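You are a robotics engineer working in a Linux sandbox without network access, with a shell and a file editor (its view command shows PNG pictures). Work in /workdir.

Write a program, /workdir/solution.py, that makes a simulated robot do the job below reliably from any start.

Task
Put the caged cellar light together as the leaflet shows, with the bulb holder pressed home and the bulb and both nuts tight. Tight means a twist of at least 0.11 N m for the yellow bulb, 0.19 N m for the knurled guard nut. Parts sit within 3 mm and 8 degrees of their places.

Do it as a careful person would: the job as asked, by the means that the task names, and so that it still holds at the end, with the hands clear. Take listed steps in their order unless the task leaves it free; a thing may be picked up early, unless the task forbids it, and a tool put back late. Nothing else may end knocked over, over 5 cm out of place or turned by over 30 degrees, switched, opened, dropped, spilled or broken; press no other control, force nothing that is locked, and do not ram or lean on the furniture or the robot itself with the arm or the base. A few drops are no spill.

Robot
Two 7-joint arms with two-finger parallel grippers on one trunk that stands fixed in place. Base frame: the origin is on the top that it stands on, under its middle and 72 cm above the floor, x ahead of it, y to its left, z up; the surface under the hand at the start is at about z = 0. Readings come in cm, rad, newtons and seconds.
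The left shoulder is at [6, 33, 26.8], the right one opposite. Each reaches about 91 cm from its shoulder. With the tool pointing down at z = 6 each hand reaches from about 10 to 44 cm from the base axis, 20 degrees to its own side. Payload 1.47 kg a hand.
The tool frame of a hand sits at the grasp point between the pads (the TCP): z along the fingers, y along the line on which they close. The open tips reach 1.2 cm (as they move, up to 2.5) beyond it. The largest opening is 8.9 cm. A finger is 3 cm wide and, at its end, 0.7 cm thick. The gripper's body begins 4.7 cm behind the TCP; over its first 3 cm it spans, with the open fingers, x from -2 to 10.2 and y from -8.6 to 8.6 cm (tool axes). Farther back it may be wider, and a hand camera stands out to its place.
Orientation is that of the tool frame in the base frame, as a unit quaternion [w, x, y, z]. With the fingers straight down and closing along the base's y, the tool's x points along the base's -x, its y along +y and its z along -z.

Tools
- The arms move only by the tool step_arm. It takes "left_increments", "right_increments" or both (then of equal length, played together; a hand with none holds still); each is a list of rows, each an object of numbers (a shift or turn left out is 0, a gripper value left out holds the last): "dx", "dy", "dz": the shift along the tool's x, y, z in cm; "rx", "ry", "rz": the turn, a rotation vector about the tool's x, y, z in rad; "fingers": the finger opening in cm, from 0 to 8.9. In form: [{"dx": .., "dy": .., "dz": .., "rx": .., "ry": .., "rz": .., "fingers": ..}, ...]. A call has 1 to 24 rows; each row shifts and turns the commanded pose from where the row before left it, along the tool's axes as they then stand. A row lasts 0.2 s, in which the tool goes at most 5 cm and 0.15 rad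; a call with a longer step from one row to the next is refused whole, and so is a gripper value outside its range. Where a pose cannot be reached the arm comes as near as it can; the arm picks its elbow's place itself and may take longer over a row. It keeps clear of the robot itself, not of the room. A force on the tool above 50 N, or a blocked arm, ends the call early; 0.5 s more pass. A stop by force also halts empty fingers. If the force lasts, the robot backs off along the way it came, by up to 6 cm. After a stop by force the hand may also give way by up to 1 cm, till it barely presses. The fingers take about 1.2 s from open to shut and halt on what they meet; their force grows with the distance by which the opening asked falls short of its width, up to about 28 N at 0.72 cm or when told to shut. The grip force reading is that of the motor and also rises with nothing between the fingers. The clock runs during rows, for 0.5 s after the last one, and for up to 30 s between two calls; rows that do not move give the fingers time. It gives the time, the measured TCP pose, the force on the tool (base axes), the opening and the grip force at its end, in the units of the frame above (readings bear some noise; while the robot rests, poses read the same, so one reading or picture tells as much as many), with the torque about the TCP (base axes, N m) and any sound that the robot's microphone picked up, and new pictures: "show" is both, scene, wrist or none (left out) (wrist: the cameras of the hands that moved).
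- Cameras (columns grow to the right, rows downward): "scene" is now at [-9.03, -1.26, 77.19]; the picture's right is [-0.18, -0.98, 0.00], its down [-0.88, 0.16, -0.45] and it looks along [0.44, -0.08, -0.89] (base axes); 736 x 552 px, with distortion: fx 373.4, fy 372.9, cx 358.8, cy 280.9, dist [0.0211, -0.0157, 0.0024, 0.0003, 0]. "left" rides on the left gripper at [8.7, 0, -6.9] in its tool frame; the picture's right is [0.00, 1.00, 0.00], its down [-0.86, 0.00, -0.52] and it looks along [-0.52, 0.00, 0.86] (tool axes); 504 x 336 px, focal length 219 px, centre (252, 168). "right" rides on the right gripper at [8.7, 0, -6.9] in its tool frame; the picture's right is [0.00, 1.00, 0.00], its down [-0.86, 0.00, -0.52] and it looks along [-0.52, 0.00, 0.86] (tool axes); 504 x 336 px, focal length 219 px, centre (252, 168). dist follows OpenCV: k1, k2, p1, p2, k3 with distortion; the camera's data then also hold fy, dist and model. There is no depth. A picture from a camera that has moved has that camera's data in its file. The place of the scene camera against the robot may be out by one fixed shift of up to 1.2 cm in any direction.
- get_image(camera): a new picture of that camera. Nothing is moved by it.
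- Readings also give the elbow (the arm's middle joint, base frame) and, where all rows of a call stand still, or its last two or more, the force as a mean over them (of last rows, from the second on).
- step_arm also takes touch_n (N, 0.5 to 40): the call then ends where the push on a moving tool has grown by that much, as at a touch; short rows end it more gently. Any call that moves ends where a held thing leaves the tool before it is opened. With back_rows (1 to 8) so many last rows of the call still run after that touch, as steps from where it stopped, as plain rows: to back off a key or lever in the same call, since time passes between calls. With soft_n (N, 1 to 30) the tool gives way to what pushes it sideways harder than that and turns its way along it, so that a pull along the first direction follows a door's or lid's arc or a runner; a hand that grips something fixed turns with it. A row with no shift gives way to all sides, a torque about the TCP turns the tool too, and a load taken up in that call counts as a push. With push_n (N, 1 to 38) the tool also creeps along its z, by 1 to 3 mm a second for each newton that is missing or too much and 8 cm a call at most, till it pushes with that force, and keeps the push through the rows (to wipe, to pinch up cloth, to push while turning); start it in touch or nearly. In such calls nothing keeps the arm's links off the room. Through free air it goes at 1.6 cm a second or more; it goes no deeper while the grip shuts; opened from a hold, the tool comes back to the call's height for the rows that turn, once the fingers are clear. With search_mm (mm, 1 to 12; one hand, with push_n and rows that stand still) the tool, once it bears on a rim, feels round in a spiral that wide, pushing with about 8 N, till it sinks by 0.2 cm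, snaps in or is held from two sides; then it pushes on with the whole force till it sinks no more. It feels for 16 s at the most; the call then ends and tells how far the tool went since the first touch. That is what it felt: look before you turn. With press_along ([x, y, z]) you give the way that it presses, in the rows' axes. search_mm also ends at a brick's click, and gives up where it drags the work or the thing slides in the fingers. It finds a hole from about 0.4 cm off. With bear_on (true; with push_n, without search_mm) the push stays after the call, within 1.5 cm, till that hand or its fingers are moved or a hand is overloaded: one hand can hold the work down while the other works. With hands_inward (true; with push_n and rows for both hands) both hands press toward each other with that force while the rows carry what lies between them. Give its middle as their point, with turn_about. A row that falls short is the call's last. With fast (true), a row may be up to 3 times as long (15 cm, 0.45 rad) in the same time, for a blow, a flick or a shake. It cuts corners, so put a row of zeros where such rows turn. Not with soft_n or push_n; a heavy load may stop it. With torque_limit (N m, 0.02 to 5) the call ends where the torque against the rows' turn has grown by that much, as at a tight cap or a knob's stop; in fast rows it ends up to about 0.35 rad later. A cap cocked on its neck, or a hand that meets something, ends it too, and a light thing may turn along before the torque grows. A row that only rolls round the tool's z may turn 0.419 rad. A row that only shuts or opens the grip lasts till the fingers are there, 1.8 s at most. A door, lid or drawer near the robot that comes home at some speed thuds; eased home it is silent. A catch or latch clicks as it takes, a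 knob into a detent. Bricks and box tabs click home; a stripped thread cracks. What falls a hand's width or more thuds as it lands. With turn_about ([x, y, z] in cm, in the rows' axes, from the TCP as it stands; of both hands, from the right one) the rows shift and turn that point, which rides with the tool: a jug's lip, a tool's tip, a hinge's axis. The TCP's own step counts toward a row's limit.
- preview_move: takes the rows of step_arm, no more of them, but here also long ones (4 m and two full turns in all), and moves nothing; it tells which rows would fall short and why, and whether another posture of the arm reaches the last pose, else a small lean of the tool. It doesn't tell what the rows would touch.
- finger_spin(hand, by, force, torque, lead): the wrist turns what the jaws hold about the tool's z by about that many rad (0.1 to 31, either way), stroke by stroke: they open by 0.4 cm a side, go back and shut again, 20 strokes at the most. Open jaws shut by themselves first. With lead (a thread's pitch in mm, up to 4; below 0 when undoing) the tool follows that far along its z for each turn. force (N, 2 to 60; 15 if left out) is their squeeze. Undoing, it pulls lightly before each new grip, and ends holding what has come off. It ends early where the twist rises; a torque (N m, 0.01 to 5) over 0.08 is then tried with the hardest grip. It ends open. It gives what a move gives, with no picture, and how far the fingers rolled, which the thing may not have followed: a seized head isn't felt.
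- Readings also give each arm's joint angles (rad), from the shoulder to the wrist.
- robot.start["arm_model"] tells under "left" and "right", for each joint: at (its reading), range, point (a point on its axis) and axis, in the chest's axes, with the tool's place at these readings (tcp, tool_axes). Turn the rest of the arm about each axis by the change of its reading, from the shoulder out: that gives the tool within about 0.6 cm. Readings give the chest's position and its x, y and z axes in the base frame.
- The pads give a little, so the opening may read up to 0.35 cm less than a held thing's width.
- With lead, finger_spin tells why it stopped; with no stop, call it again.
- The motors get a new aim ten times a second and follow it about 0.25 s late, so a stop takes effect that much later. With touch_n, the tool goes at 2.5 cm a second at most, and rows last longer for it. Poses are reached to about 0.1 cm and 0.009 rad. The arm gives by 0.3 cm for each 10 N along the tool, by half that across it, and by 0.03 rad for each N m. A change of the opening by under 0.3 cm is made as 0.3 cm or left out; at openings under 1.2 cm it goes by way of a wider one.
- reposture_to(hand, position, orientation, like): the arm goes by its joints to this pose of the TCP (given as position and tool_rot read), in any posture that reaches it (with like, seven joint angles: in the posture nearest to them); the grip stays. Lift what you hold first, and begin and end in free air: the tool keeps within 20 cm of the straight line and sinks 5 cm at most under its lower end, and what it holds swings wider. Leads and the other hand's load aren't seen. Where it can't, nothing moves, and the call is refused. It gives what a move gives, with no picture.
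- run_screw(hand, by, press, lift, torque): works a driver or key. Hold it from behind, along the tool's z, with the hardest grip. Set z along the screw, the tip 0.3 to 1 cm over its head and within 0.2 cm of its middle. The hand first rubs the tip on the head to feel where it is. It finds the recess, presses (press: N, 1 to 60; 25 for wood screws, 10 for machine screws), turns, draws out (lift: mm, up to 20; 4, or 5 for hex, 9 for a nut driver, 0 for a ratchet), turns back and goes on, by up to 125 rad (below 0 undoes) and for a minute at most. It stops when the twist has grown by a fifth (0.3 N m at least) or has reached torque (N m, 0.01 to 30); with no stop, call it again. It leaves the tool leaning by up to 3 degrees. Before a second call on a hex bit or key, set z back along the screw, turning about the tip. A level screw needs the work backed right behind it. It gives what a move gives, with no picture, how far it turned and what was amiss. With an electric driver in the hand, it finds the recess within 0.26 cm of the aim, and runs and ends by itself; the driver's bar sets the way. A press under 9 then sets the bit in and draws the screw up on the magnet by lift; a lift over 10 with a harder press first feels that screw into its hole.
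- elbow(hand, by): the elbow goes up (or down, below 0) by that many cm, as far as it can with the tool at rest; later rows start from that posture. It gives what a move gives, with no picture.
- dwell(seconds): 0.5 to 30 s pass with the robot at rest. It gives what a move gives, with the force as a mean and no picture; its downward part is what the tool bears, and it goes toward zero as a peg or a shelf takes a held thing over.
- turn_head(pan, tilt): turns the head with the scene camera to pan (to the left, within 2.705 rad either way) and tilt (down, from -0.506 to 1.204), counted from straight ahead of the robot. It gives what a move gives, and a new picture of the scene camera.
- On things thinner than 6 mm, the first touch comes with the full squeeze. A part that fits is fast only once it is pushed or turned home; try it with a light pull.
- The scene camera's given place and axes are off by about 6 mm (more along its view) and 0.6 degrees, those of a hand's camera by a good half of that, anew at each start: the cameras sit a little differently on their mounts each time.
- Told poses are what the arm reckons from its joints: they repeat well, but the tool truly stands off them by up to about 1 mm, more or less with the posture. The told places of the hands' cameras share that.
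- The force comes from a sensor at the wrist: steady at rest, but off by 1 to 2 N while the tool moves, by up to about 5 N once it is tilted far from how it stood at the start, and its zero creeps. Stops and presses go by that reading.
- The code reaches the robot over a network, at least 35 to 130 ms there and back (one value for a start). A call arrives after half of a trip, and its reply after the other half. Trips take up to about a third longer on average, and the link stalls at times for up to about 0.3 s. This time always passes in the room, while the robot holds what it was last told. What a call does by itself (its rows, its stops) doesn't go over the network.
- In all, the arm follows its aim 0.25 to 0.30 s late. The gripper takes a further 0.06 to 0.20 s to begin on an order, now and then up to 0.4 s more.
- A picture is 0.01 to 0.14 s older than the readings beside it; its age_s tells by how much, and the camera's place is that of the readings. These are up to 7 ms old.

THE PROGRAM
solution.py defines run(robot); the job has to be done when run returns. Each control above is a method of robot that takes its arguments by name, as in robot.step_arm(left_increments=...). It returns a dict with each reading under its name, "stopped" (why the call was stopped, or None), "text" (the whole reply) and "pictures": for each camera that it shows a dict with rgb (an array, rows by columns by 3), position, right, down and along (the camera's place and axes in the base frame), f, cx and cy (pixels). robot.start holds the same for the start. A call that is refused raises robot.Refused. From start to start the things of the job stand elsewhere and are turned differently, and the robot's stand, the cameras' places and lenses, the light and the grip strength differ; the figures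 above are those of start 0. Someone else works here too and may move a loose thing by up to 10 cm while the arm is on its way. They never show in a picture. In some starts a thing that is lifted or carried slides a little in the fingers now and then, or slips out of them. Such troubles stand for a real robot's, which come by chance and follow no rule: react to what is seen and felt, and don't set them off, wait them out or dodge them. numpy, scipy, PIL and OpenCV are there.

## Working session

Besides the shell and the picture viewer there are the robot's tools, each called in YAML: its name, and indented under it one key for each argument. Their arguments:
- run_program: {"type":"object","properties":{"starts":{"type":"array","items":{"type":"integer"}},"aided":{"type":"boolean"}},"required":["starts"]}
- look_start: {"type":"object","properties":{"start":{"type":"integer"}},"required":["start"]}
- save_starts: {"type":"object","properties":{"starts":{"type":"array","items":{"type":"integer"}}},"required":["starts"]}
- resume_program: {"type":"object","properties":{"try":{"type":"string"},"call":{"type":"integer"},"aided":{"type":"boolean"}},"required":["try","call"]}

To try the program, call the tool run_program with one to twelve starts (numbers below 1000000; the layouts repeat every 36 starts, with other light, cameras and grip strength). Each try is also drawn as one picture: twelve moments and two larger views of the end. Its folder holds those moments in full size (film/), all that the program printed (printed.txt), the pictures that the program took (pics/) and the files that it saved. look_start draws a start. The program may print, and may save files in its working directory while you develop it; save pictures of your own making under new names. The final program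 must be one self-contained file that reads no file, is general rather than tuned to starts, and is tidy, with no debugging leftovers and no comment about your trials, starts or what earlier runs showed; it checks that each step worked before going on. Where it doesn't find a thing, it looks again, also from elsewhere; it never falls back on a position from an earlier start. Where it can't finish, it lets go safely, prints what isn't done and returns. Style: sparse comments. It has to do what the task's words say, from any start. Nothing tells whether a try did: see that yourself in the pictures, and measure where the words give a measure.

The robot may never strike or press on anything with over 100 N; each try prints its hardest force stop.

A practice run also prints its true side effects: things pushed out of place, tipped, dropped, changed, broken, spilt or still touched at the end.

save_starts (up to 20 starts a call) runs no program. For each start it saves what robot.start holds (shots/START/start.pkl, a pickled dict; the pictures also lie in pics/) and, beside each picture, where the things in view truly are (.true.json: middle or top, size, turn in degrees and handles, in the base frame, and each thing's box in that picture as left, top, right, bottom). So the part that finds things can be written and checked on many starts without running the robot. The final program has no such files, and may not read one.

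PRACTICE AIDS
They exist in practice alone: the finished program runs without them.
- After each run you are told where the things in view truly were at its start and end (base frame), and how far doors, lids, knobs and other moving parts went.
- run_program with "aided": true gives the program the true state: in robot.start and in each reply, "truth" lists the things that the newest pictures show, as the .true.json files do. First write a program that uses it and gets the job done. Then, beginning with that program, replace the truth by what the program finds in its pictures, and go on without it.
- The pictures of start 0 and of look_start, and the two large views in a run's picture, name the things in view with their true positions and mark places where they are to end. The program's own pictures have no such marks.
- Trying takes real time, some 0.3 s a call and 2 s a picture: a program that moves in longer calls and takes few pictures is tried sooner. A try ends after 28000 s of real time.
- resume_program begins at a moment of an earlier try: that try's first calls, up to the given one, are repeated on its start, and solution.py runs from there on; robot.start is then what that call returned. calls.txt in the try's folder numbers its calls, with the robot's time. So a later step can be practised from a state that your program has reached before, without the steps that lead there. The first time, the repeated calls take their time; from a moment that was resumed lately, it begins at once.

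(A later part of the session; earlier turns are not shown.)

```bash
cd /workdir && cat src/e_arm.py
```

```text
from d_vision import *  # build: drop

DOWN = np.diag([-1.0, 1.0, -1.0])
CAMERA = pose((8.7, 0, -6.9), np.array([[0, 1, 0], [-0.856, 0, -0.517], [-0.517, 0, 0.856]]).T)
GIVE = np.array([0.015, 0.015, 0.03])
# Parked, an arm leans away from the work and turns the bulge of its shoulder away from it.
PARKED = np.array([-2.2, 0.25, 1.55, 1.58, -0.25, 1.55, 0])
# Spheres round the wrist and the hand, in the tool frame.
HAND_BALLS = np.array([(9.3, 0, -8.3), (0, 3.5, -5), (0, -3.5, -5), (0, 0, -0.5)]), np.array([3.2, 4, 4, 3.5])


class Trouble(Exception):
    """A step did not go as planned."""


class Refusal(Trouble):
    """The robot would not make a move."""


class Cramped(Trouble):
    """There is no grasp for a part as it lies."""


def spare_room(points, needs, obstacles, enough=2.0):
    """For each set of points, the least distance to an obstacle beyond what the points need."""
    spare, within = np.full(len(points), enough), enough + np.max(needs)
    columns = np.ascontiguousarray(points.transpose(0, 2, 1))
    low, high = columns.min(2) - within, columns.max(2) + within
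    for thing in obstacles:
        box = apply(thing.T, thing.shape.corners)
        near = ((box.min(0) < high) & (box.max(0) > low)).all(1)
        if near.any():
            spare[near] = np.minimum(spare[near], (thing.distance(points[near], within) - needs).min(1))
    return spare


def carried(tools, points):
    return points @ tools[:, :3, :3].transpose(0, 2, 1) + tools[:, None, :3, 3]


def hand_room(tools, width, obstacles, load=None):
    """Spare room of the hand, and of the points that it carries, at each tool pose."""
    _, points, needs = hand(width)
    if load is not None:
        points, needs = np.r_[points, load], np.r_[needs, np.zeros(len(load))]
    spare = spare_room(carried(tools, points[::7]), needs[::7], obstacles)
    free = spare > -0.5
    if free.any():
        spare[free] = spare_room(carried(tools[free], points), needs, obstacles)
    return spare


def steps(start, goal, stride):
    count = int(max(norm(goal[:3, 3] - start[:3, 3]) / stride, norm(turn_between(start, goal)) / 0.1)) + 1
    return [between(start, goal, (k + 1) / count) for k in range(count)]


def ranked(postures, costs):
    """The postures that are of use and differ from each other, the best first."""
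    kept = []
    for k in np.argsort(costs):
        if np.isfinite(costs[k]) and all(np.abs(postures[k] - q).max() > 0.5 for q in kept):
            kept.append(postures[k])
    return kept


class Arm:
    """One arm: where it is, where it may go, and the calls that take it there."""

    def __init__(self, rig, side):
        self.rig, self.side = rig, side
        start = rig.robot.start
        self.linkage = Linkage(start['arm_model'][side], pose(start['chest position'], np.transpose(start['chest axes'])))
        self.mount, self.caution, self.shunned = Mount(), 0.0, []
        self.held, self.grip, self.span = None, None, 0.0
        self.aimed, self.idle_force = self.pose, np.zeros(3)

    def read(self, name):
        return np.array(self.rig.state[f'{self.side}_{name}'])

    @property
    def other(self):
        return next(arm for arm in self.rig.arms if arm is not self)

    @property
    def pose(self):
        return pose(self.read('position'), Rotation.from_quat(np.roll(self.read('tool_rot'), -1)).as_matrix())

    @property
    def joints(self):
        return self.read('joint angles')

    @property
    def width(self):
        return float(self.read('width'))

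    @property
    def push(self):
        return self.read('ft_force') - self.idle_force

    def twist(self, point):
        """The torque on the hand about the upright line through the point."""
        return (self.read('wrist_torque') + np.cross(self.pose[:3, 3] - point, self.push) / 100)[2]

    @property
    def load(self):
        return apply(self.grip, self.held.shape.skin) if self.held else None

    def hold(self, part, grip):
        """Notes that the fingers have shut on the part; they centre it and square it to the grip that was meant."""
        self.held, self.span = part, self.width
        self.grip = shifted(grip, (local(self.pose, part.middle) - apply(grip, part.shape.middle)) * (1, 0, 1))
        part.T = self.pose @ self.grip

    def lose(self):
        part, self.held = self.held, None
        part.T, part.left_at = None, part.middle
        raise Trouble(f'the {part.name} has left the hand')

    def body(self, q=None):
        """The hand and the links as obstacles, now or in posture q."""
        balls, tools = self.linkage.balls(self.joints if q is None else q)
        return [Thing(hand(self.width)[0], self.pose if q is None else tools[0]),
                Thing(Shape([Balls(balls[0], Linkage.RADII + self.other.caution)]), np.eye(4))]

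    def obstacles(self, alone=False):
        """What this arm has to keep clear of; `alone` takes the other arm as parked."""
        things = [t for t in self.rig.things if t.T is not None and t is not self.held]
        return things + self.other.body(PARKED if alone else None)

    def tool_room(self, tools, obstacles):
        """Spare room of the hand and of its load, which keeps farther off the robot than off other things."""
        room = hand_room(tools, self.width, obstacles, self.load)
        if not self.held:
            return room
        robot = [self.rig.mast, *(arm.linkage.column for arm in self.rig.arms)]
        return np.minimum(room, spare_room(carried(tools, self.load[::3]), 2.2 + self.caution, robot))

    def links_room(self, q, obstacles):
        """Spare room of the links against the obstacles, and of the wrist and the hand against the robot."""
        balls, tools = self.linkage.balls(q)
        outer = np.concatenate([balls[:, 7:], carried(tools, HAND_BALLS[0])], 1)
        radii = np.r_[Linkage.RADII[7:], HAND_BALLS[1]]
        gaps = np.linalg.norm(outer[:, 3:, None] - balls[:, None, :8], axis=-1) - radii[3:, None] - Linkage.RADII[:8]
        links = [t for t in obstacles if isinstance(t.shape.bodies[0], Balls)]
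        own = [gaps.min((1, 2)), spare_room(outer, radii, [arm.linkage.column for arm in self.rig.arms], 4.0)]
        if self.caution:
            own.append(spare_room(balls, Linkage.RADII, [self.rig.mast], 4.0))
        return np.minimum.reduce([spare_room(balls, Linkage.RADII, obstacles, 4.0), np.min(own, 0) - 0.5 * self.caution,
                                  spare_room(outer[:, -4:], radii[-4:], links, 4.0)])

    def postures(self, paths, obstacles, seeds=4):
        """For each path of tool poses, some first postures and the cost of following it from them."""
        count = len(paths)
        starts = np.concatenate([self.linkage.seeds(paths[:, 0], seeds), np.tile(self.joints, (count, 1, 1))], 1)
        paths = np.repeat(paths, seeds + 1, 0)
        q, cost = starts.reshape(-1, 7), np.zeros(len(paths))
        live, first = np.arange(len(paths)), np.zeros((len(paths), 7))
        for k in range(paths.shape[1]):
            reached, fine = self.linkage.solve(paths[live, k], q)
            if k:
                fine &= np.abs(reached - q).max(1) < 1.3
            else:
                first = reached
            room = self.links_room(reached, obstacles)
            fine &= room > 0.3
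            closeness = 0.15 * (4 - room) + 1.3 * np.maximum(2.2 - room, 0)
            cost[live] = np.maximum(cost[live], self.linkage.strain(reached) + closeness)
            cost[live[~fine]] = np.inf
            live, q = live[fine], reached[fine]
            if not len(live):
                break
        across = np.maximum(-paths[:, 0, 1, 3] * np.sign(self.linkage.shoulder[1]), 0)
        cost += 0.04 * np.abs(first - self.joints).sum(1) + 0.025 * across + self.rig.whims(len(cost))
        cost += sum(2.0 * (np.abs(first - q).max(1) < 0.4) for q in self.shunned)
        return first.reshape(count, -1, 7), cost.reshape(count, -1)

    def efforts(self, paths, obstacles, seeds=4):
        return self.postures(paths, obstacles, seeds)[1].min(1)

    def postures_for(self, path, obstacles):
        q, cost = self.postures(np.array([path]), obstacles, 12)
        return ranked(q[0], cost[0])

    def passable(self, a, b, obstacles):
        q = np.linspace(a, b, int(np.abs(b - a).max() / 0.05) + 2)
        room = self.links_room(q, obstacles)
        if room.min() < min(0.5, room[0]) - 0.2:
            return False
        tools = self.linkage.chain(q)[2]
        room = self.tool_room(tools, obstacles)
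        gone = np.r_[0, np.cumsum(np.linalg.norm(np.diff(tools[:, :3, 3], axis=0), axis=1))]
        needed = np.minimum(np.minimum(room[0] + 0.15 * gone, room[-1] + 0.15 * (gone[-1] - gone)), 1.9) - 0.2
        return bool((room >= needed).all())

    def raised(self, q, by):
        return self.linkage.solve(shifted(self.linkage.chain(q)[2][0], by * Z), q)[0][0]

    def aloft(self, q, obstacles):
        """A posture above all that may lie about to which there is a free way from q, straight up or aslant."""
        tool, canopy = self.linkage.chain(q)[2][0], [self.rig.canopy]
        for ways in [Z], circle(0.35, 1, count=8)[0], circle(0.8, 1, count=8)[0], circle(1.5, 1, count=8)[0]:
            reached, found = np.tile(q, (len(ways), 1)), {}
            for by in np.arange(0, 30, 2.5):
                reached, fine = self.linkage.solve(np.array([shifted(tool, by * way) for way in ways]), reached)
                balls, tools = self.linkage.balls(reached)
                room = np.minimum(self.tool_room(tools, canopy), spare_room(balls, Linkage.RADII, canopy))
                free = fine & (room > 1.5)
                if free.any():
                    free[free] = self.tool_room(tools[free], obstacles) > 0.2
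                found = {k: reached[k] for k in np.flatnonzero(free)} | found
                if len(found) >= fine.sum():
                    break
            for end in sorted(found.values(), key=lambda end: -self.links_room(end, obstacles)[0]):
                if self.passable(q, end, obstacles):
                    return end

    def detour(self, start, end, obstacles):
        """Postures from start to end, found in a web of chance ones whose links are checked as they are needed."""
        chance = self.rig.chance
        nodes = start + chance.uniform(-0.2, 1.2, (500, 1)).clip(0, 1) * (end - start)
        nodes = (nodes + chance.normal(0, chance.uniform(0.05, 0.7, (500, 1)), (500, 7))).clip(*0.93 * self.linkage.range.T)
        tools = self.linkage.chain(nodes)[2]
        inside = (tools[:, 0, 3] > 0) & (tools[:, 2, 3] < 60)
        if self.held:
            inside &= np.abs(local(self.rig.board.T, tools[:, :3, 3])[:, 1]) < 30
        nodes = nodes[inside & (self.links_room(nodes, obstacles) > 1.5) & (self.tool_room(tools, obstacles) > 1.9)]
        nodes = np.r_[[start, end], nodes]
        free = functools.cache(lambda a, b: self.passable(nodes[a], nodes[b], obstacles))
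        costs = np.linalg.norm((nodes[:, None] - nodes) * (1, 1.5, 1, 1.2, 0.6, 0.6, 0.3), axis=2) ** 1.7
        for _ in range(200):
            onward, path = dijkstra(costs, indices=1, return_predecessors=True)[1], [0]
            while path[-1] > 1 or len(path) == 1:
                path.append(onward[path[-1]])
            if path[-1] < 0:
                return
            blocked = [(a, b) for a, b in zip(path, path[1:]) if not free(a, b)]
            for a, b in blocked:
                costs[a, b] = costs[b, a] = 0
            if not blocked:
                stops = [0]
                while stops[-1] != 1:
                    stops.append(next(b for b in reversed(path) if free(stops[-1], b)))
                return list(nodes[stops])

    def route(self, goal, high):
        """Postures by which the joints get to the goal without meeting anything."""
        start, end, obstacles = self.joints, goal, self.obstacles()
        if high:
            start, end = self.aloft(start, obstacles), self.aloft(end, obstacles)
            if start is None or end is None:
                return
            obstacles.append(self.rig.canopy)
        for by in 0, 6, 14:
            stops = [start, self.raised((start + end) / 2, by), end] if by else [start, end]
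            if all(self.passable(a, b, obstacles) for a, b in zip(stops, stops[1:])):
                return [*stops, goal]
        stops = self.detour(start, end, obstacles)
        return stops and [*stops, goal]

    def take_care(self):
        """Keeps farther off the robot's body from now on, which the robot has found the arm too near."""
        self.caution = min(self.caution + 1.2, 3.0)

    def call(self, control, goal, **arguments):
        """Works a control that is to end at the goal, and keeps track of the pose that the arm is told to hold."""
        try:
            self.rig.state = getattr(self.rig.robot, control)(**arguments)
        except self.rig.robot.Refused as refusal:
            raise Refusal(f'{control} was refused: {refusal}')
        if 'out of reach' in self.rig.state['text']:
            self.take_care()
        now, way = self.pose, goal[:3, 3] - self.aimed[:3, 3]
        likely = shifted(now, -now[:3, :3] @ (GIVE * (self.push @ now[:3, :3])))
        if self.rig.state['stopped'] and norm(way) > 0.01:
            goal = between(self.aimed, goal, (now[:3, 3] - self.aimed[:3, 3]) @ way / norm(way) ** 2)
        lost = norm(goal[:3, 3] - likely[:3, 3]) > 0.18 or norm(turn_between(goal, now)) > 0.025
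        self.aimed = goal if not lost else likely if norm(self.push) > 3 else now
        if self.held:
            self.held.T = now @ self.grip
            if self.width < 0.55 * self.span or 'left the tool' in (self.rig.state['stopped'] or ''):
                self.lose()
        return self.rig.state['stopped']

    def swing_to(self, q, depth=0):
        tools = self.linkage.chain(np.linspace(self.joints, q, 13))[2]
        points = tools[:, :3, 3]
        bulge = np.linalg.norm(points - np.linspace(points[0], points[-1], 13), axis=1).max()
        if depth < 3 and (bulge > 14 or points[:, 2].min() < min(points[0, 2], points[-1, 2]) - 3):
            self.swing_to((self.joints + q) / 2, depth + 1)
            return self.swing_to(q, depth + 1)
        quaternion = np.roll(Rotation.from_matrix(tools[-1, :3, :3]).as_quat(), 1)
        try:
            stopped = self.call('reposture_to', tools[-1], hand=self.side, position=points[-1].tolist(),
                                orientation=quaternion.tolist(), like=q.tolist())
        except Refusal:
            if 'fall short' in self.rig.robot.preview_move(**self.rows(tools[1:]))['text']:
                self.take_care()
                raise
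            stopped = self.follow([step for a, b in zip(tools, tools[1:]) for step in steps(a, b, 2.0)], touch_n=15)
        if stopped:
            raise Trouble(f'the {self.side} arm was stopped: {stopped}')
        self.idle_force = self.read('ft_force')

    def back_out(self):
        """Leaves a tight place in a straight line, the way that keeps most room."""
        back, obstacles = -self.aimed[:3, 2], self.obstacles()
        ways = [Z, back, unit(Z + back), *unit(circle(1, 1.5, count=8)[0])]
        paths = np.array([[shifted(self.aimed, by * way) for by in np.arange(0.5, 8.1, 0.5)] for way in ways])
        room = np.array([hand_room(path, self.width, obstacles, self.load) for path in paths])
        q, fine = self.linkage.solve(paths[:, -1], np.tile(self.joints, (len(ways), 1)))
        merit = 3 * np.minimum(room.min(1), 0.3) + np.minimum(room[:, -1], self.links_room(q, obstacles)) + np.array(ways)[:, 2]
        self.follow(paths[(merit - 9 * ~fine).argmax()], touch_n=8)

    def go(self, goals):
        """Goes to the first of the postures to which there is a free way, high over the work if there is one."""
        for high, goal in itertools.product((True, False), goals[:3]):
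            route = self.route(goal, high)
            if route:
                for last, stop in zip([self.joints, *route], route):
                    if np.abs(stop - last).max() > 0.01:
                        self.swing_to(stop)
                return True

    def travel(self, goals):
        for attempt in range(3 * bool(goals)):
            if attempt:
                self.back_out()
            if self.go(goals):
                return
        self.shunned += goals[:3]
        raise Trouble(f'the {self.side} arm finds no free way')

    @property
    def parking(self):
        return [np.r_[PARKED[:6], self.joints[6].clip(-2.6, 2.6)]]

    def park(self):
        """Takes the arm out of the way if it can; where the other one blocks it, that goes first."""
        with contextlib.suppress(Trouble):
            if np.abs(self.joints - PARKED)[:6].max() > 0.25 and not self.go(self.parking):
                if not self.other.held:
                    self.other.go(self.other.parking)
                self.travel([*self.parking, PARKED])

    def step_aside(self):
        """Draws the hand up and toward its own side, so that what it holds stays over the table."""
        aside = shifted(self.pose, (3, 18 * np.sign(self.linkage.shoulder[1]), 8))
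        self.travel(self.postures_for([aside], self.obstacles()))

    def rows(self, path):
        stops = [self.aimed, *path]
        rows = [np.r_[local(a, b[:3, 3]), turn_between(a, b) @ a[:3, :3]].round(6) for a, b in zip(stops, stops[1:])]
        return {f'{self.side}_increments': [dict(zip(('dx', 'dy', 'dz', 'rx', 'ry', 'rz'), row.tolist())) for row in rows]}

    def follow(self, path, **options):
        """Takes the tool through the poses, one to a row; tells why it was stopped, if it was."""
        for k in range(0, len(path), 24):
            stopped = self.call('step_arm', path[k:k + 24][-1], **self.rows(path[k:k + 24]), **options)
            if stopped:
                return stopped

    def move(self, goal, stride=2.0, **options):
        return self.follow(steps(self.aimed, goal, stride), **options)

    def lift(self, by, stride=1.0, **options):
        return self.move(shifted(self.aimed, by * Z), stride, **options)

    def press(self, force, **options):
        self.follow([self.aimed] * 6, push_n=force, press_along=(-self.aimed[2, :3]).tolist(), **options)

    def unload(self):
        """Takes back the give of the arm after it has pushed."""
        for _ in range(2):
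            if norm(self.push) > 3:
                self.move(pose(self.pose[:3, 3], self.aimed[:3, :3]), 0.3)

    def open_aloft(self, width):
        if abs(self.width - width) > 0.3:
            q = self.aloft(self.joints, self.obstacles())
            if q is not None and np.abs(q - self.joints).max() > 0.01:
                self.swing_to(q)
            self.fingers(width)

    def fingers(self, width):
        self.call('step_arm', self.aimed, **{f'{self.side}_increments': [{'fingers': float(np.clip(width, 0, OPEN))}]})
        return self.width

    def view(self, reply):
        return View(reply['pictures'][self.side], self.mount, self.pose, self.width, self.other.body())

    def picture(self):
        return self.view(self.rig.robot.get_image(camera=self.side))

    def viewpoints(self, points, distance, elevation, bearing=None, keep_off=()):
        """The postures with the best free view of the points from near the wished place."""
        target, obstacles = np.mean(points, 0), self.obstacles() + list(keep_off)
        wishes = np.array(list(itertools.product((0, 4, 9), (0, -12, 12, -24, 24), range(0, 360, 20), (0, 90, 180, 270))))
        wishes = wishes[np.abs(wishes[:, 1] + elevation - 52) < 38]
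        cost = 0.08 * wishes[:, 0] + 0.03 * np.abs(wishes[:, 1]) + 0.1 * (wishes[:, 3] > 0)
        if bearing is None:
            cost += 0.002 * np.abs(wrapped(wishes[:, 2] - heading(self.linkage.shoulder - target), 360))
        else:
            cost += 0.012 * np.abs(wrapped(wishes[:, 2:3] - bearing, 360)).min(1)
        found, totals = [], []
        for batch in np.array_split(np.argsort(cost), len(cost) // 60):
            if cost[batch[0]] > min(totals, default=np.inf) - 0.5:
                break
            farther, higher, around, roll = wishes[batch].T
            facing = Rotation.from_euler('ZYZ', np.c_[around, -90 - elevation - higher, roll - 90], True).as_matrix()
            cameras = poses(target - (distance + farther)[:, None] * facing[..., 2], facing @ turn(X, -8))
            tools = cameras @ inverse(CAMERA)
            free = hand_room(tools, self.width, obstacles) > 1.9
            if not free.any():
                continue
            q, effort = self.postures(tools[free, None], obstacles)
            hidden = [np.mean(np.any([t.hides(points, eye) for t in obstacles if t.shape.opaque], 0)) if fine else 1
                      for eye, fine in zip(cameras[free, :3, 3], np.isfinite(effort).any(1))]
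            found += list(q[np.arange(len(q)), effort.argmin(1)])
            totals += list(cost[batch][free] + effort.min(1) + 4 * np.array(hidden))
        return ranked(found, totals)
```

```bash
cd /workdir && cat src/g_grasps.py
```

```text
from f_search import *  # build: drop

LEANS = [0, *(side * lean for lean in (15, 30, 45, 54, 61, 72, 90, 120, 135, 150) for side in (1, -1))]
# Where on the pads a part is taken: how far from the finger tips, and how far off their middle.
PINCHES = [(2.2, 0), (1.5, 0), (1.1, 0), (0.8, 0), (0.55, 0),
           *((depth, side * aside) for depth, aside in ((1.1, 0.5), (0.8, 0.5), (0.8, 0.9), (0.55, 0.9)) for side in (1, -1))]
ROLLS = np.array([pose(R=turn(Z, a)) for a in range(0, 360, 15)])
HOVER = 6.0
THREAD = 0.49
NUDGE = 5.0
ASTRIDE = 5.4
# Poses, against its seat, in which the gasket may hang round the socket, the holder or the collar.
PERCHES = [pose(up * Z, turn(Z, bearing) @ turn(Y, tilt)) for tilt, up in ((13, 0.8), (22, 1.5), (33, 2.6))
           for bearing in range(0, 360, 45)]


class Hold:
    """A way to grip a shape, `width` wide, at one of the `stations` on its axis: from the sides or `endwise`."""

    def __init__(self, shape, width, stations, endwise=False):
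        self.shape, self.width, self.opening, self.stations = shape, width, width + 1.6, stations
        self.R = turn(X, 90 * endwise)

    @functools.cache
    def grasps(self, lean):
        """Tool poses in the shape's frame that lean so against its axis, and how poor a grasp each is."""
        R = self.R @ turn(Y, lean) @ DOWN
        station, depth, aside = np.array([(s, *pinch) for s in self.stations for pinch in PINCHES]).T
        tools = poses(np.outer(station, Z) - np.c_[aside, 0 * aside, finger_tip(self.width) - depth] @ R.T, R)
        poorness = (1.2 * np.maximum(1.2 - depth, 0) + 0.1 * np.abs(depth - 1.6) + 0.7 * np.abs(aside)
                    + 0.4 * (station != self.stations[0]))
        fits = hand_room(tools, self.width + 0.5, [Thing(self.shape, np.eye(4))]) > -0.02
        return tools[fits], poorness[fits]


class GasketHold(Hold):
    """The gasket gives when gripped across. It is picked by its WALL, but passes the bulb only held by its FACES."""
    THICKNESS = 0.5
    WALL = np.array([pose((0, 2.76, finger_tip(1.3)), DOWN @ turn(Z, a)) for a in (0, 180)])
    FACES = np.array([pose((2.75 + finger_tip(0.5), 0, 0.25), np.c_[Y, -Z, -X] @ turn(Z, a)) for a in (0, 180)])

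    def grasps(self, lean):
        return self.WALL, np.zeros(len(self.WALL))


class Part(Thing):
    """A part of the light.

    It is mounted by the first of its `holds`; others serve to get it out of a tight place. It lies about at one
    of the `tilts` and may be put down at one of the `rests`. It goes to its `seat` on the base, and is lined up
    at each of the heights in `gates`. One that comes in `pieces`, a round core and a key, has to be turned the
    right way too.
    """

    def __init__(self, name, holds, tilts, rests, seat, gates, pieces=None, leeway=0.25, torque=0.0):
        super().__init__(holds[0].shape)
        self.name, self.holds, self.hold, self.tilts, self.rests = name, holds, holds[0], tilts, rests
        self.seat, self.gates, self.leeway, self.torque = pose(seat), gates, leeway, torque
        self.core, self.key = pieces or (self.shape, None)
        self.size = np.linalg.norm(self.core.skin - self.core.middle, axis=1).max()
        self.seated, self.done, self.left_at = False, False, None

    def squared(self, T, across=Y):
        """Pose T turned about the part's axis, where that makes no difference, so that its y is level."""
        if self.key:
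            return T
        axis = T[:3, 2]
        y = unit(np.cross(Z, axis)) if abs(axis[2]) < 0.995 else unit(across - (across @ axis) * axis)
        return pose(T[:3, 3], np.c_[np.cross(y, axis), y, axis])


class Site:
    """A pose of a part, at which it is to be taken or left by a hand that comes straight down.

    Unless the site is `keyed`, the part may be left there turned anyhow about its axis.
    """

    def __init__(self, rig, part, T, hold=None, drop=0.0, rise=HOVER, keyed=False):
        self.arms, self.T, self.hold, self.drop, self.rise = rig.arms, T, hold or part.hold, drop, rise
        self.obstacles = [t for t in rig.things if t.T is not None and t is not part]
        self.keyed, self.tables = keyed, {}

    def room(self, tools):
        room, points = hand_room(tools, self.hold.width, self.obstacles), hand(self.hold.opening)[1][::5]
        for up in (0, *np.arange(2, self.rise + 1, 3)):
            free = room > 0
            if free.any():
                more = (spare_room(carried(tools[free], points) + up * Z, 0, self.obstacles) if up
                        else hand_room(tools[free], self.hold.opening, self.obstacles))
                room[free] = np.minimum(room[free], more)
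        itself = [Thing(self.hold.shape, shifted(self.T, self.drop * Z))]
        for up in 1, 2, 3.5:
            askew = (room > 0) & (np.abs(tools[:, 2, 1]) > 0.05)
            if askew.any():
                room[askew] = np.minimum(room[askew], hand_room(pose(up * Z) @ tools[askew], self.hold.opening, itself))
        return room

    def table(self, lean):
        """Tool poses by grasp and roll, the gaps that they leave under the part, and their cost by arm."""
        if lean not in self.tables:
            tools = shifted(self.T, self.drop * Z) @ ROLLS @ self.hold.grasps(lean)[0][:, None]
            tilt = np.degrees(np.arccos(np.clip(-tools[..., 2, 2], -1, 1)))
            room = np.zeros(tilt.shape)
            if (tilt < 95).any():
                room[tilt < 95] = self.room(tools[tilt < 95])
            lower = np.clip(room - 0.1, 0, self.drop)
            tools[..., 2, 3] -= lower
            gaps = self.drop - lower
            cost = np.where(room > 0, 2 * np.maximum(0.4 - room + lower, 0) + gaps, np.inf)
            effort = np.zeros((len(self.arms), 1, len(ROLLS)))
            rolls = np.flatnonzero(np.isfinite(cost).any(0))
            if len(rolls):
                paths = np.array([self.path(tools[cost[:, roll].argmin(), roll]) for roll in rolls])
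                for a, arm in enumerate(self.arms):
                    effort[a, 0, rolls] = arm.efforts(paths, [*self.obstacles, *arm.other.body(PARKED)])
            self.tables[lean] = tools, gaps, cost + 0.7 * (tilt / 45) ** 2 + effort
        return self.tables[lean]

    def path(self, tool):
        return [shifted(tool, self.rise * Z), tool]


class Plan:
    """The best way for one arm to carry a part from one site to another."""

    def __init__(self, here, there, limit=np.inf):
        half = len(ROLLS) // 2
        self.cost, self.here, self.there, self.axis, self.away = np.inf, here, there, Z, there.rise * Z
        for lean in LEANS:
            poorness = here.hold.grasps(lean)[1] + 0.6 * bool(lean) + 0.008 * abs(lean)
            least = poorness.min(initial=np.inf) + 0.7 * (lean / 45) ** 2 * (there.T[2, 2] > 0.9) + 0.3
            if least >= min(self.cost, limit) or np.isinf(here.table(lean)[2]).all():
                continue
            (picks, _, taking), (places, gaps, leaving) = here.table(lean), there.table(lean)
            onward = np.minimum(leaving, np.roll(leaving, half, 2)) if there.keyed else leaving.min(2, keepdims=True)
            total = taking + onward + poorness[:, None]
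            if total.min() < self.cost:
                a, grasp, roll = np.unravel_index(total.argmin(), total.shape)
                last = min((roll % half, roll % half + half) if there.keyed else range(2 * half),
                           key=leaving[a, grasp].__getitem__)
                self.cost, self.arm, self.gap = total.min(), here.arms[a], gaps[grasp, last]
                self.pick, self.place = here.path(picks[grasp, roll]), there.path(places[grasp, last])


def backed(tool, by):
    return tool @ pose(-by * Z)


class Handover:
    """The best way for one arm to pick the gasket and pass it to the other, which lowers it from the side."""

    def __init__(self, rig, part):
        self.cost, self.here = np.inf, Site(rig, part, shifted(part.squared(part.T), 0.15 * Z))
        seat, obstacles = (rig.base.T @ part.seat)[:3, 3], self.here.obstacles
        for tilt, rim in itertools.product((8, 11, 14, 18), (2.0, 2.4, 2.9)):
            poorness, gap = 0.35 * (tilt - 8) + 2 * (rim - 2), rim - 2.6 * np.sin(np.radians(tilt))
            if poorness + 2 > self.cost:
                continue
            rings = [pose(seat + gap * Z, turn(Z, bearing) @ turn(Y, -tilt)) for bearing in range(0, 360, 8)]
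            tools = (np.array(rings)[:, None] @ GasketHold.FACES).reshape(-1, 4, 4)
            paths = np.array([[backed(shifted(tool, 17 * Z), 3), *(shifted(tool, up * Z) for up in (17, 10, 4, 0)),
                               backed(tool, 2.5), shifted(backed(tool, 2.5), 10 * Z)] for tool in tools])
            room = np.min([hand_room(paths[:, k], 1.3, obstacles) for k in range(paths.shape[1])], 0)
            free = np.flatnonzero(room > -0.05)
            for arm in rig.arms if len(free) else ():
                q, cost = arm.postures(paths[free], obstacles, 8)
                q, cost = q[np.arange(len(q)), cost.argmin(1)], cost.min(1)
                cost += [0.012 * angle(-tool[:3, 2], (arm.linkage.shoulder - seat) * (1, 1, 0)) for tool in tools[free]]
                for k in np.argsort(cost):
                    if poorness + cost[k] + 1 < self.cost:
                        ring = rings[free[k] // 2]
                        self.consider(arm, q[k], paths[free[k]], shifted(ring, 17 * Z), gap, poorness + cost[k])
        if np.isinf(self.cost):
            raise Cramped('the hands find no way to bring the gasket to its seat')

    def consider(self, arm, q, path, ring, gap, cost):
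        picks, _, taking = self.here.table(0)
        taking = taking[self.here.arms.index(arm.other)]
        offers = ring @ ROLLS[3:10] @ GasketHold.WALL[:, None]
        paths = np.array([[backed(tool, 4), tool] for tool in offers.reshape(-1, 4, 4)])
        obstacles = [*self.here.obstacles, *arm.body(q), *arm.body(arm.linkage.solve(path[1], q)[0][0])]
        postures, costs = arm.other.postures(paths, obstacles)
        efforts = costs.min(1) + np.where(hand_room(paths[:, 1], 3, obstacles) > 0.5, 0, np.inf)
        total = cost + 0.5 * (efforts.reshape(2, -1) + taking.min(1, keepdims=True) + 0.2 * np.abs(np.arange(-3, 4)))
        if total.min() < self.cost:
            best, grasp = total.argmin(), total.min(1).argmin()
            self.cost, self.giver, self.arm, self.gap, self.ring = total.min(), arm.other, arm, gap, ring
            self.pick, self.offer = self.here.path(picks[grasp, taking[grasp].argmin()]), paths[best]
            self.place, self.axis, self.away = path, ring[:3, 2], path[5, :3, 3] - path[4, :3, 3]
            self.postures = {arm: q, arm.other: postures[best, costs[best].argmin()]}


def free_spots(rig, part):
    """Level places with the most room around them, the best first."""
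    places = apply(rig.board.T, level(lattice((0, 0), (20, 28), 1.5).reshape(-1, 2), 0.0))
    radius = part.size + 1.5
    heights = ground(rig.board, places[:, None] + np.r_[circle(radius, 0)[0], circle(radius / 2, 0)[0]])
    places[:, 2] = heights.max(1)
    others = [t for t in rig.things if t.T is not None and t not in (part, rig.board, rig.table)]
    others += [arm.linkage.column for arm in rig.arms]
    room = np.min([t.distance(places + up * Z, 20) for t in others for up in (0.8, 6)], 0)
    room[(np.ptp(heights, axis=1) > 0.1) | (room < radius)] = -np.inf
    return [places[j] for (_, j), in peaks(room[None], places, 3, 9)]


def plan_carry(rig, part):
    """How to take the part to its seat, or else to a place from which that can be done."""
    seat = Site(rig, part, rig.base.T @ part.seat, rise=part.gates[0] - part.seat[2, 3] + 2, keyed=bool(part.key))
    heres = [Site(rig, part, part.squared(part.T), hold) for hold in part.holds]
    best = Plan(heres[0], seat)
    worth = best.cost
    rests = ((spot, turn(Z, yaw) @ turn(Y, tilt)) for spot in free_spots(rig, part) for tilt in part.rests
             for yaw in ((90, 270, 0, 180, 45, 225, 135, 315) if tilt else (0,)))
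    for k, (spot, R) in enumerate(rests):
        if worth < 6.3 + 0.7 * k:
            break
        T = pose(spot - (part.shape.skin @ R[2]).min() * Z - R @ part.shape.middle * (1, 1, 0), R)
        onward = Plan(Site(rig, part, T), seat, 8).cost
        for rank, here in enumerate(heres if onward < 8 else []):
            rest = onward / 2 + 2 + rank
            plan = Plan(here, Site(rig, part, T, here.hold, 1.2 * (part.shape is NUT)), 2 * (worth - rest))
            if plan.cost / 2 + rest < worth:
                best, worth = plan, plan.cost / 2 + rest
    if np.isinf(worth):
        raise Cramped(f'no hand can take the {part.name} as it lies')
    return best, best.there is seat


def best_path(rig, part, paths, costs, width):
    """Of paths for an empty hand that is to touch nothing but the part, the cheapest, and the arm for it."""
    obstacles, free = [t for t in rig.things if t.T is not None and t is not part], np.argsort(costs)
    for k in reversed(range(paths.shape[1])):
        free = free[hand_room(paths[free, k], width, obstacles) > 0]
    free = free[:150]
    totals = np.array([costs[free] + arm.efforts(paths[free], [*obstacles, *arm.other.body(PARKED)])
                       for arm in rig.arms if len(free)])
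    if np.isinf(totals).all():
        raise Trouble(f'no hand gets at the {part.name}')
    a, k = np.unravel_index(totals.argmin(), totals.shape)
    return rig.arms[a], paths[free[k]]


def plan_tamp(rig, part):
    """A path on which the open fingers come down on either side of the holder, with their corners on the gasket."""
    tools, costs = [], []
    for lean in 45, 54, 61, 72, -45, -54, -61:
        R = turn(Y, lean) @ DOWN
        corner = min((R @ (x, 0, finger_tip(ASTRIDE)) for x in (1.5, -1.5)), key=lambda point: point[2])
        tools += list(rig.base.T @ part.seat @ ROLLS @ pose(0.4 * Z - corner, R))
        costs += [0.02 * abs(lean)] * len(ROLLS)
    paths = np.array([[shifted(tool, up * Z) for up in (12, 9, 6, 3, 0)] for tool in tools])
    return best_path(rig, part, paths, np.array(costs), ASTRIDE)


def plan_nudge(rig, part):
    """A path on which the shut fingers come down beside a part and push it to where there is more room."""
    skin, paths, costs = apply(part.T, part.core.skin), [], []
    middle, half = (skin.min(0) + skin.max(0)) / 2, np.ptp(skin[:, 2]) / 2
    others = [t for t in rig.known if t not in (part, rig.table, rig.board)]
    attitudes = [(turn(Z, bearing) @ turn(Y, tilt) @ DOWN @ turn(Z, roll), 0.04 * tilt) for tilt in (0, 35)
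                 for bearing in range(0, 360 if tilt else 1, 45) for roll in range(0, 360, 90)]
    for way in circle(1, 0, count=16)[0]:
        moved = skin + np.linspace(1, NUDGE, 5)[:, None, None] * way
        room = [t.distance(moved, 5).min(1) for t in others]
        edge = abs(local(rig.board.T, middle + NUDGE * way)[1]) - 27
        if (ground(rig.board, moved) - moved[..., 2]).max() > 0.4 or any(
                r.min() < -0.3 for r, t in zip(room, others) if t not in rig.loose):
            continue
        cost = max(edge, 0) - min(np.min(room, 0)[-1], 4) - 2 * min(np.min(room), 0)
        back = ((middle - skin) @ way).max()
        for (R, tilted), level_with, gap in itertools.product(attitudes, (-0.6, -0.2, 0.3), (1.3, 2.2)):
            R = turn(Z, heading(way)) @ R
            tool = pose(middle - (back + gap) * way + level_with * min(half, 2) * Z - finger_tip(0) * R[:, 2], R)
            paths.append([*(shifted(tool, up * Z) for up in (HOVER, 3, 0)),
                          *(shifted(tool, s * (NUDGE + gap - 1) * way) for s in (0.3, 0.6, 1))])
            costs.append(cost + tilted + level_with)
    paths, costs = np.reshape(paths, (-1, 6, 4, 4)), np.array(costs)
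    beside = np.min([hand_room(paths[:, k], 0, [part]) for k in range(3)], 0) > 0.1
    return best_path(rig, part, paths[beside], costs[beside], 0)


def swivelled(tool, point, degrees):
    R = turn(Z, degrees)
    return pose(point + R @ (tool[:3, 3] - point), R @ tool[:3, :3])


def plan_strokes(rig, part):
    """An arm that can screw the seated part down, and its path: from above to the part, and through one stroke."""
    site, options = Site(rig, part, shifted(rig.base.T @ part.seat, -0.3 * Z)), []
    for lean in (0, 15, -15, 30, -30):
        tools, _, cost = site.table(lean)
        worst = cost = cost + part.hold.grasps(lean)[1][:, None] + 0.03 * abs(lean)
        for span in range(1, 9):
            worst = np.maximum(worst, np.roll(cost, span, 2))
            for a, grasp, roll in zip(*np.nonzero(np.isfinite(worst))):
                options.append((worst[a, grasp, roll] + 10 / span, rig.arms[a], tools[grasp, roll], 15 * span))
    for _, arm, tool, span in sorted(options, key=lambda option: option[0])[:60]:
        path = [*site.path(tool), *(swivelled(tool, part.T[:3, 3], -span * k / 3) for k in (1, 2, 3))]
        if arm.postures_for(path, arm.obstacles(True)):
            return arm, path, span
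    raise Trouble(f'no hand can turn the {part.name}')


def light_parts():
    nut_holds = [Hold(NUT, 2.4, [1.05, 0.5]), Hold(NUT, 1.5, [0.75], endwise=True)]
    return [Part('bulb holder', [Hold(HOLDER, 3.6, [2.2]), Hold(HOLDER, 4.3, [0.4])], (0, 27, 99, 180), (99,), (0, 0, 5.5),
                 [7.2], HOLDER_PIECES, leeway=0.9),
            Part('collar', [Hold(COLLAR, 4.7, [1.2])], (0, 15, 30, 90), (0,), (0, 0, 6.3), [9.0]),
            Part('bulb', [Hold(BULB, 4.2, [6.2]), Hold(BULB, 2.56, [1.5])], (82, 70, 96), (82,), (0, 0, 6.85), [9.0],
                 torque=0.11),
            Part('gasket', [GasketHold(GASKET, 1.28, [0.25])], (0, 15, 32), (), (0, 0, 4.22), [15.6, 9.2]),
            Part('globe', [Hold(GLOBE, 6.0, [7.0, 5.0])], (0, 11, 93), (93.7,), (0, 0, 4.7), [15.4, 9.0]),
            Part('guard', [Hold(GUARD, 2.2, [12.4])], (0, 8, 15, 95), (0,), (0, 0, 5.3), [16.6, 7.1], GUARD_PIECES),
            *(Part(f'{side} nut', nut_holds, (0, 27, 55, 90, 180), (0, 90), (0, y, 6.2), [7.1], torque=0.19)
              for side, y in (('left', STUD), ('right', -STUD)))]
```

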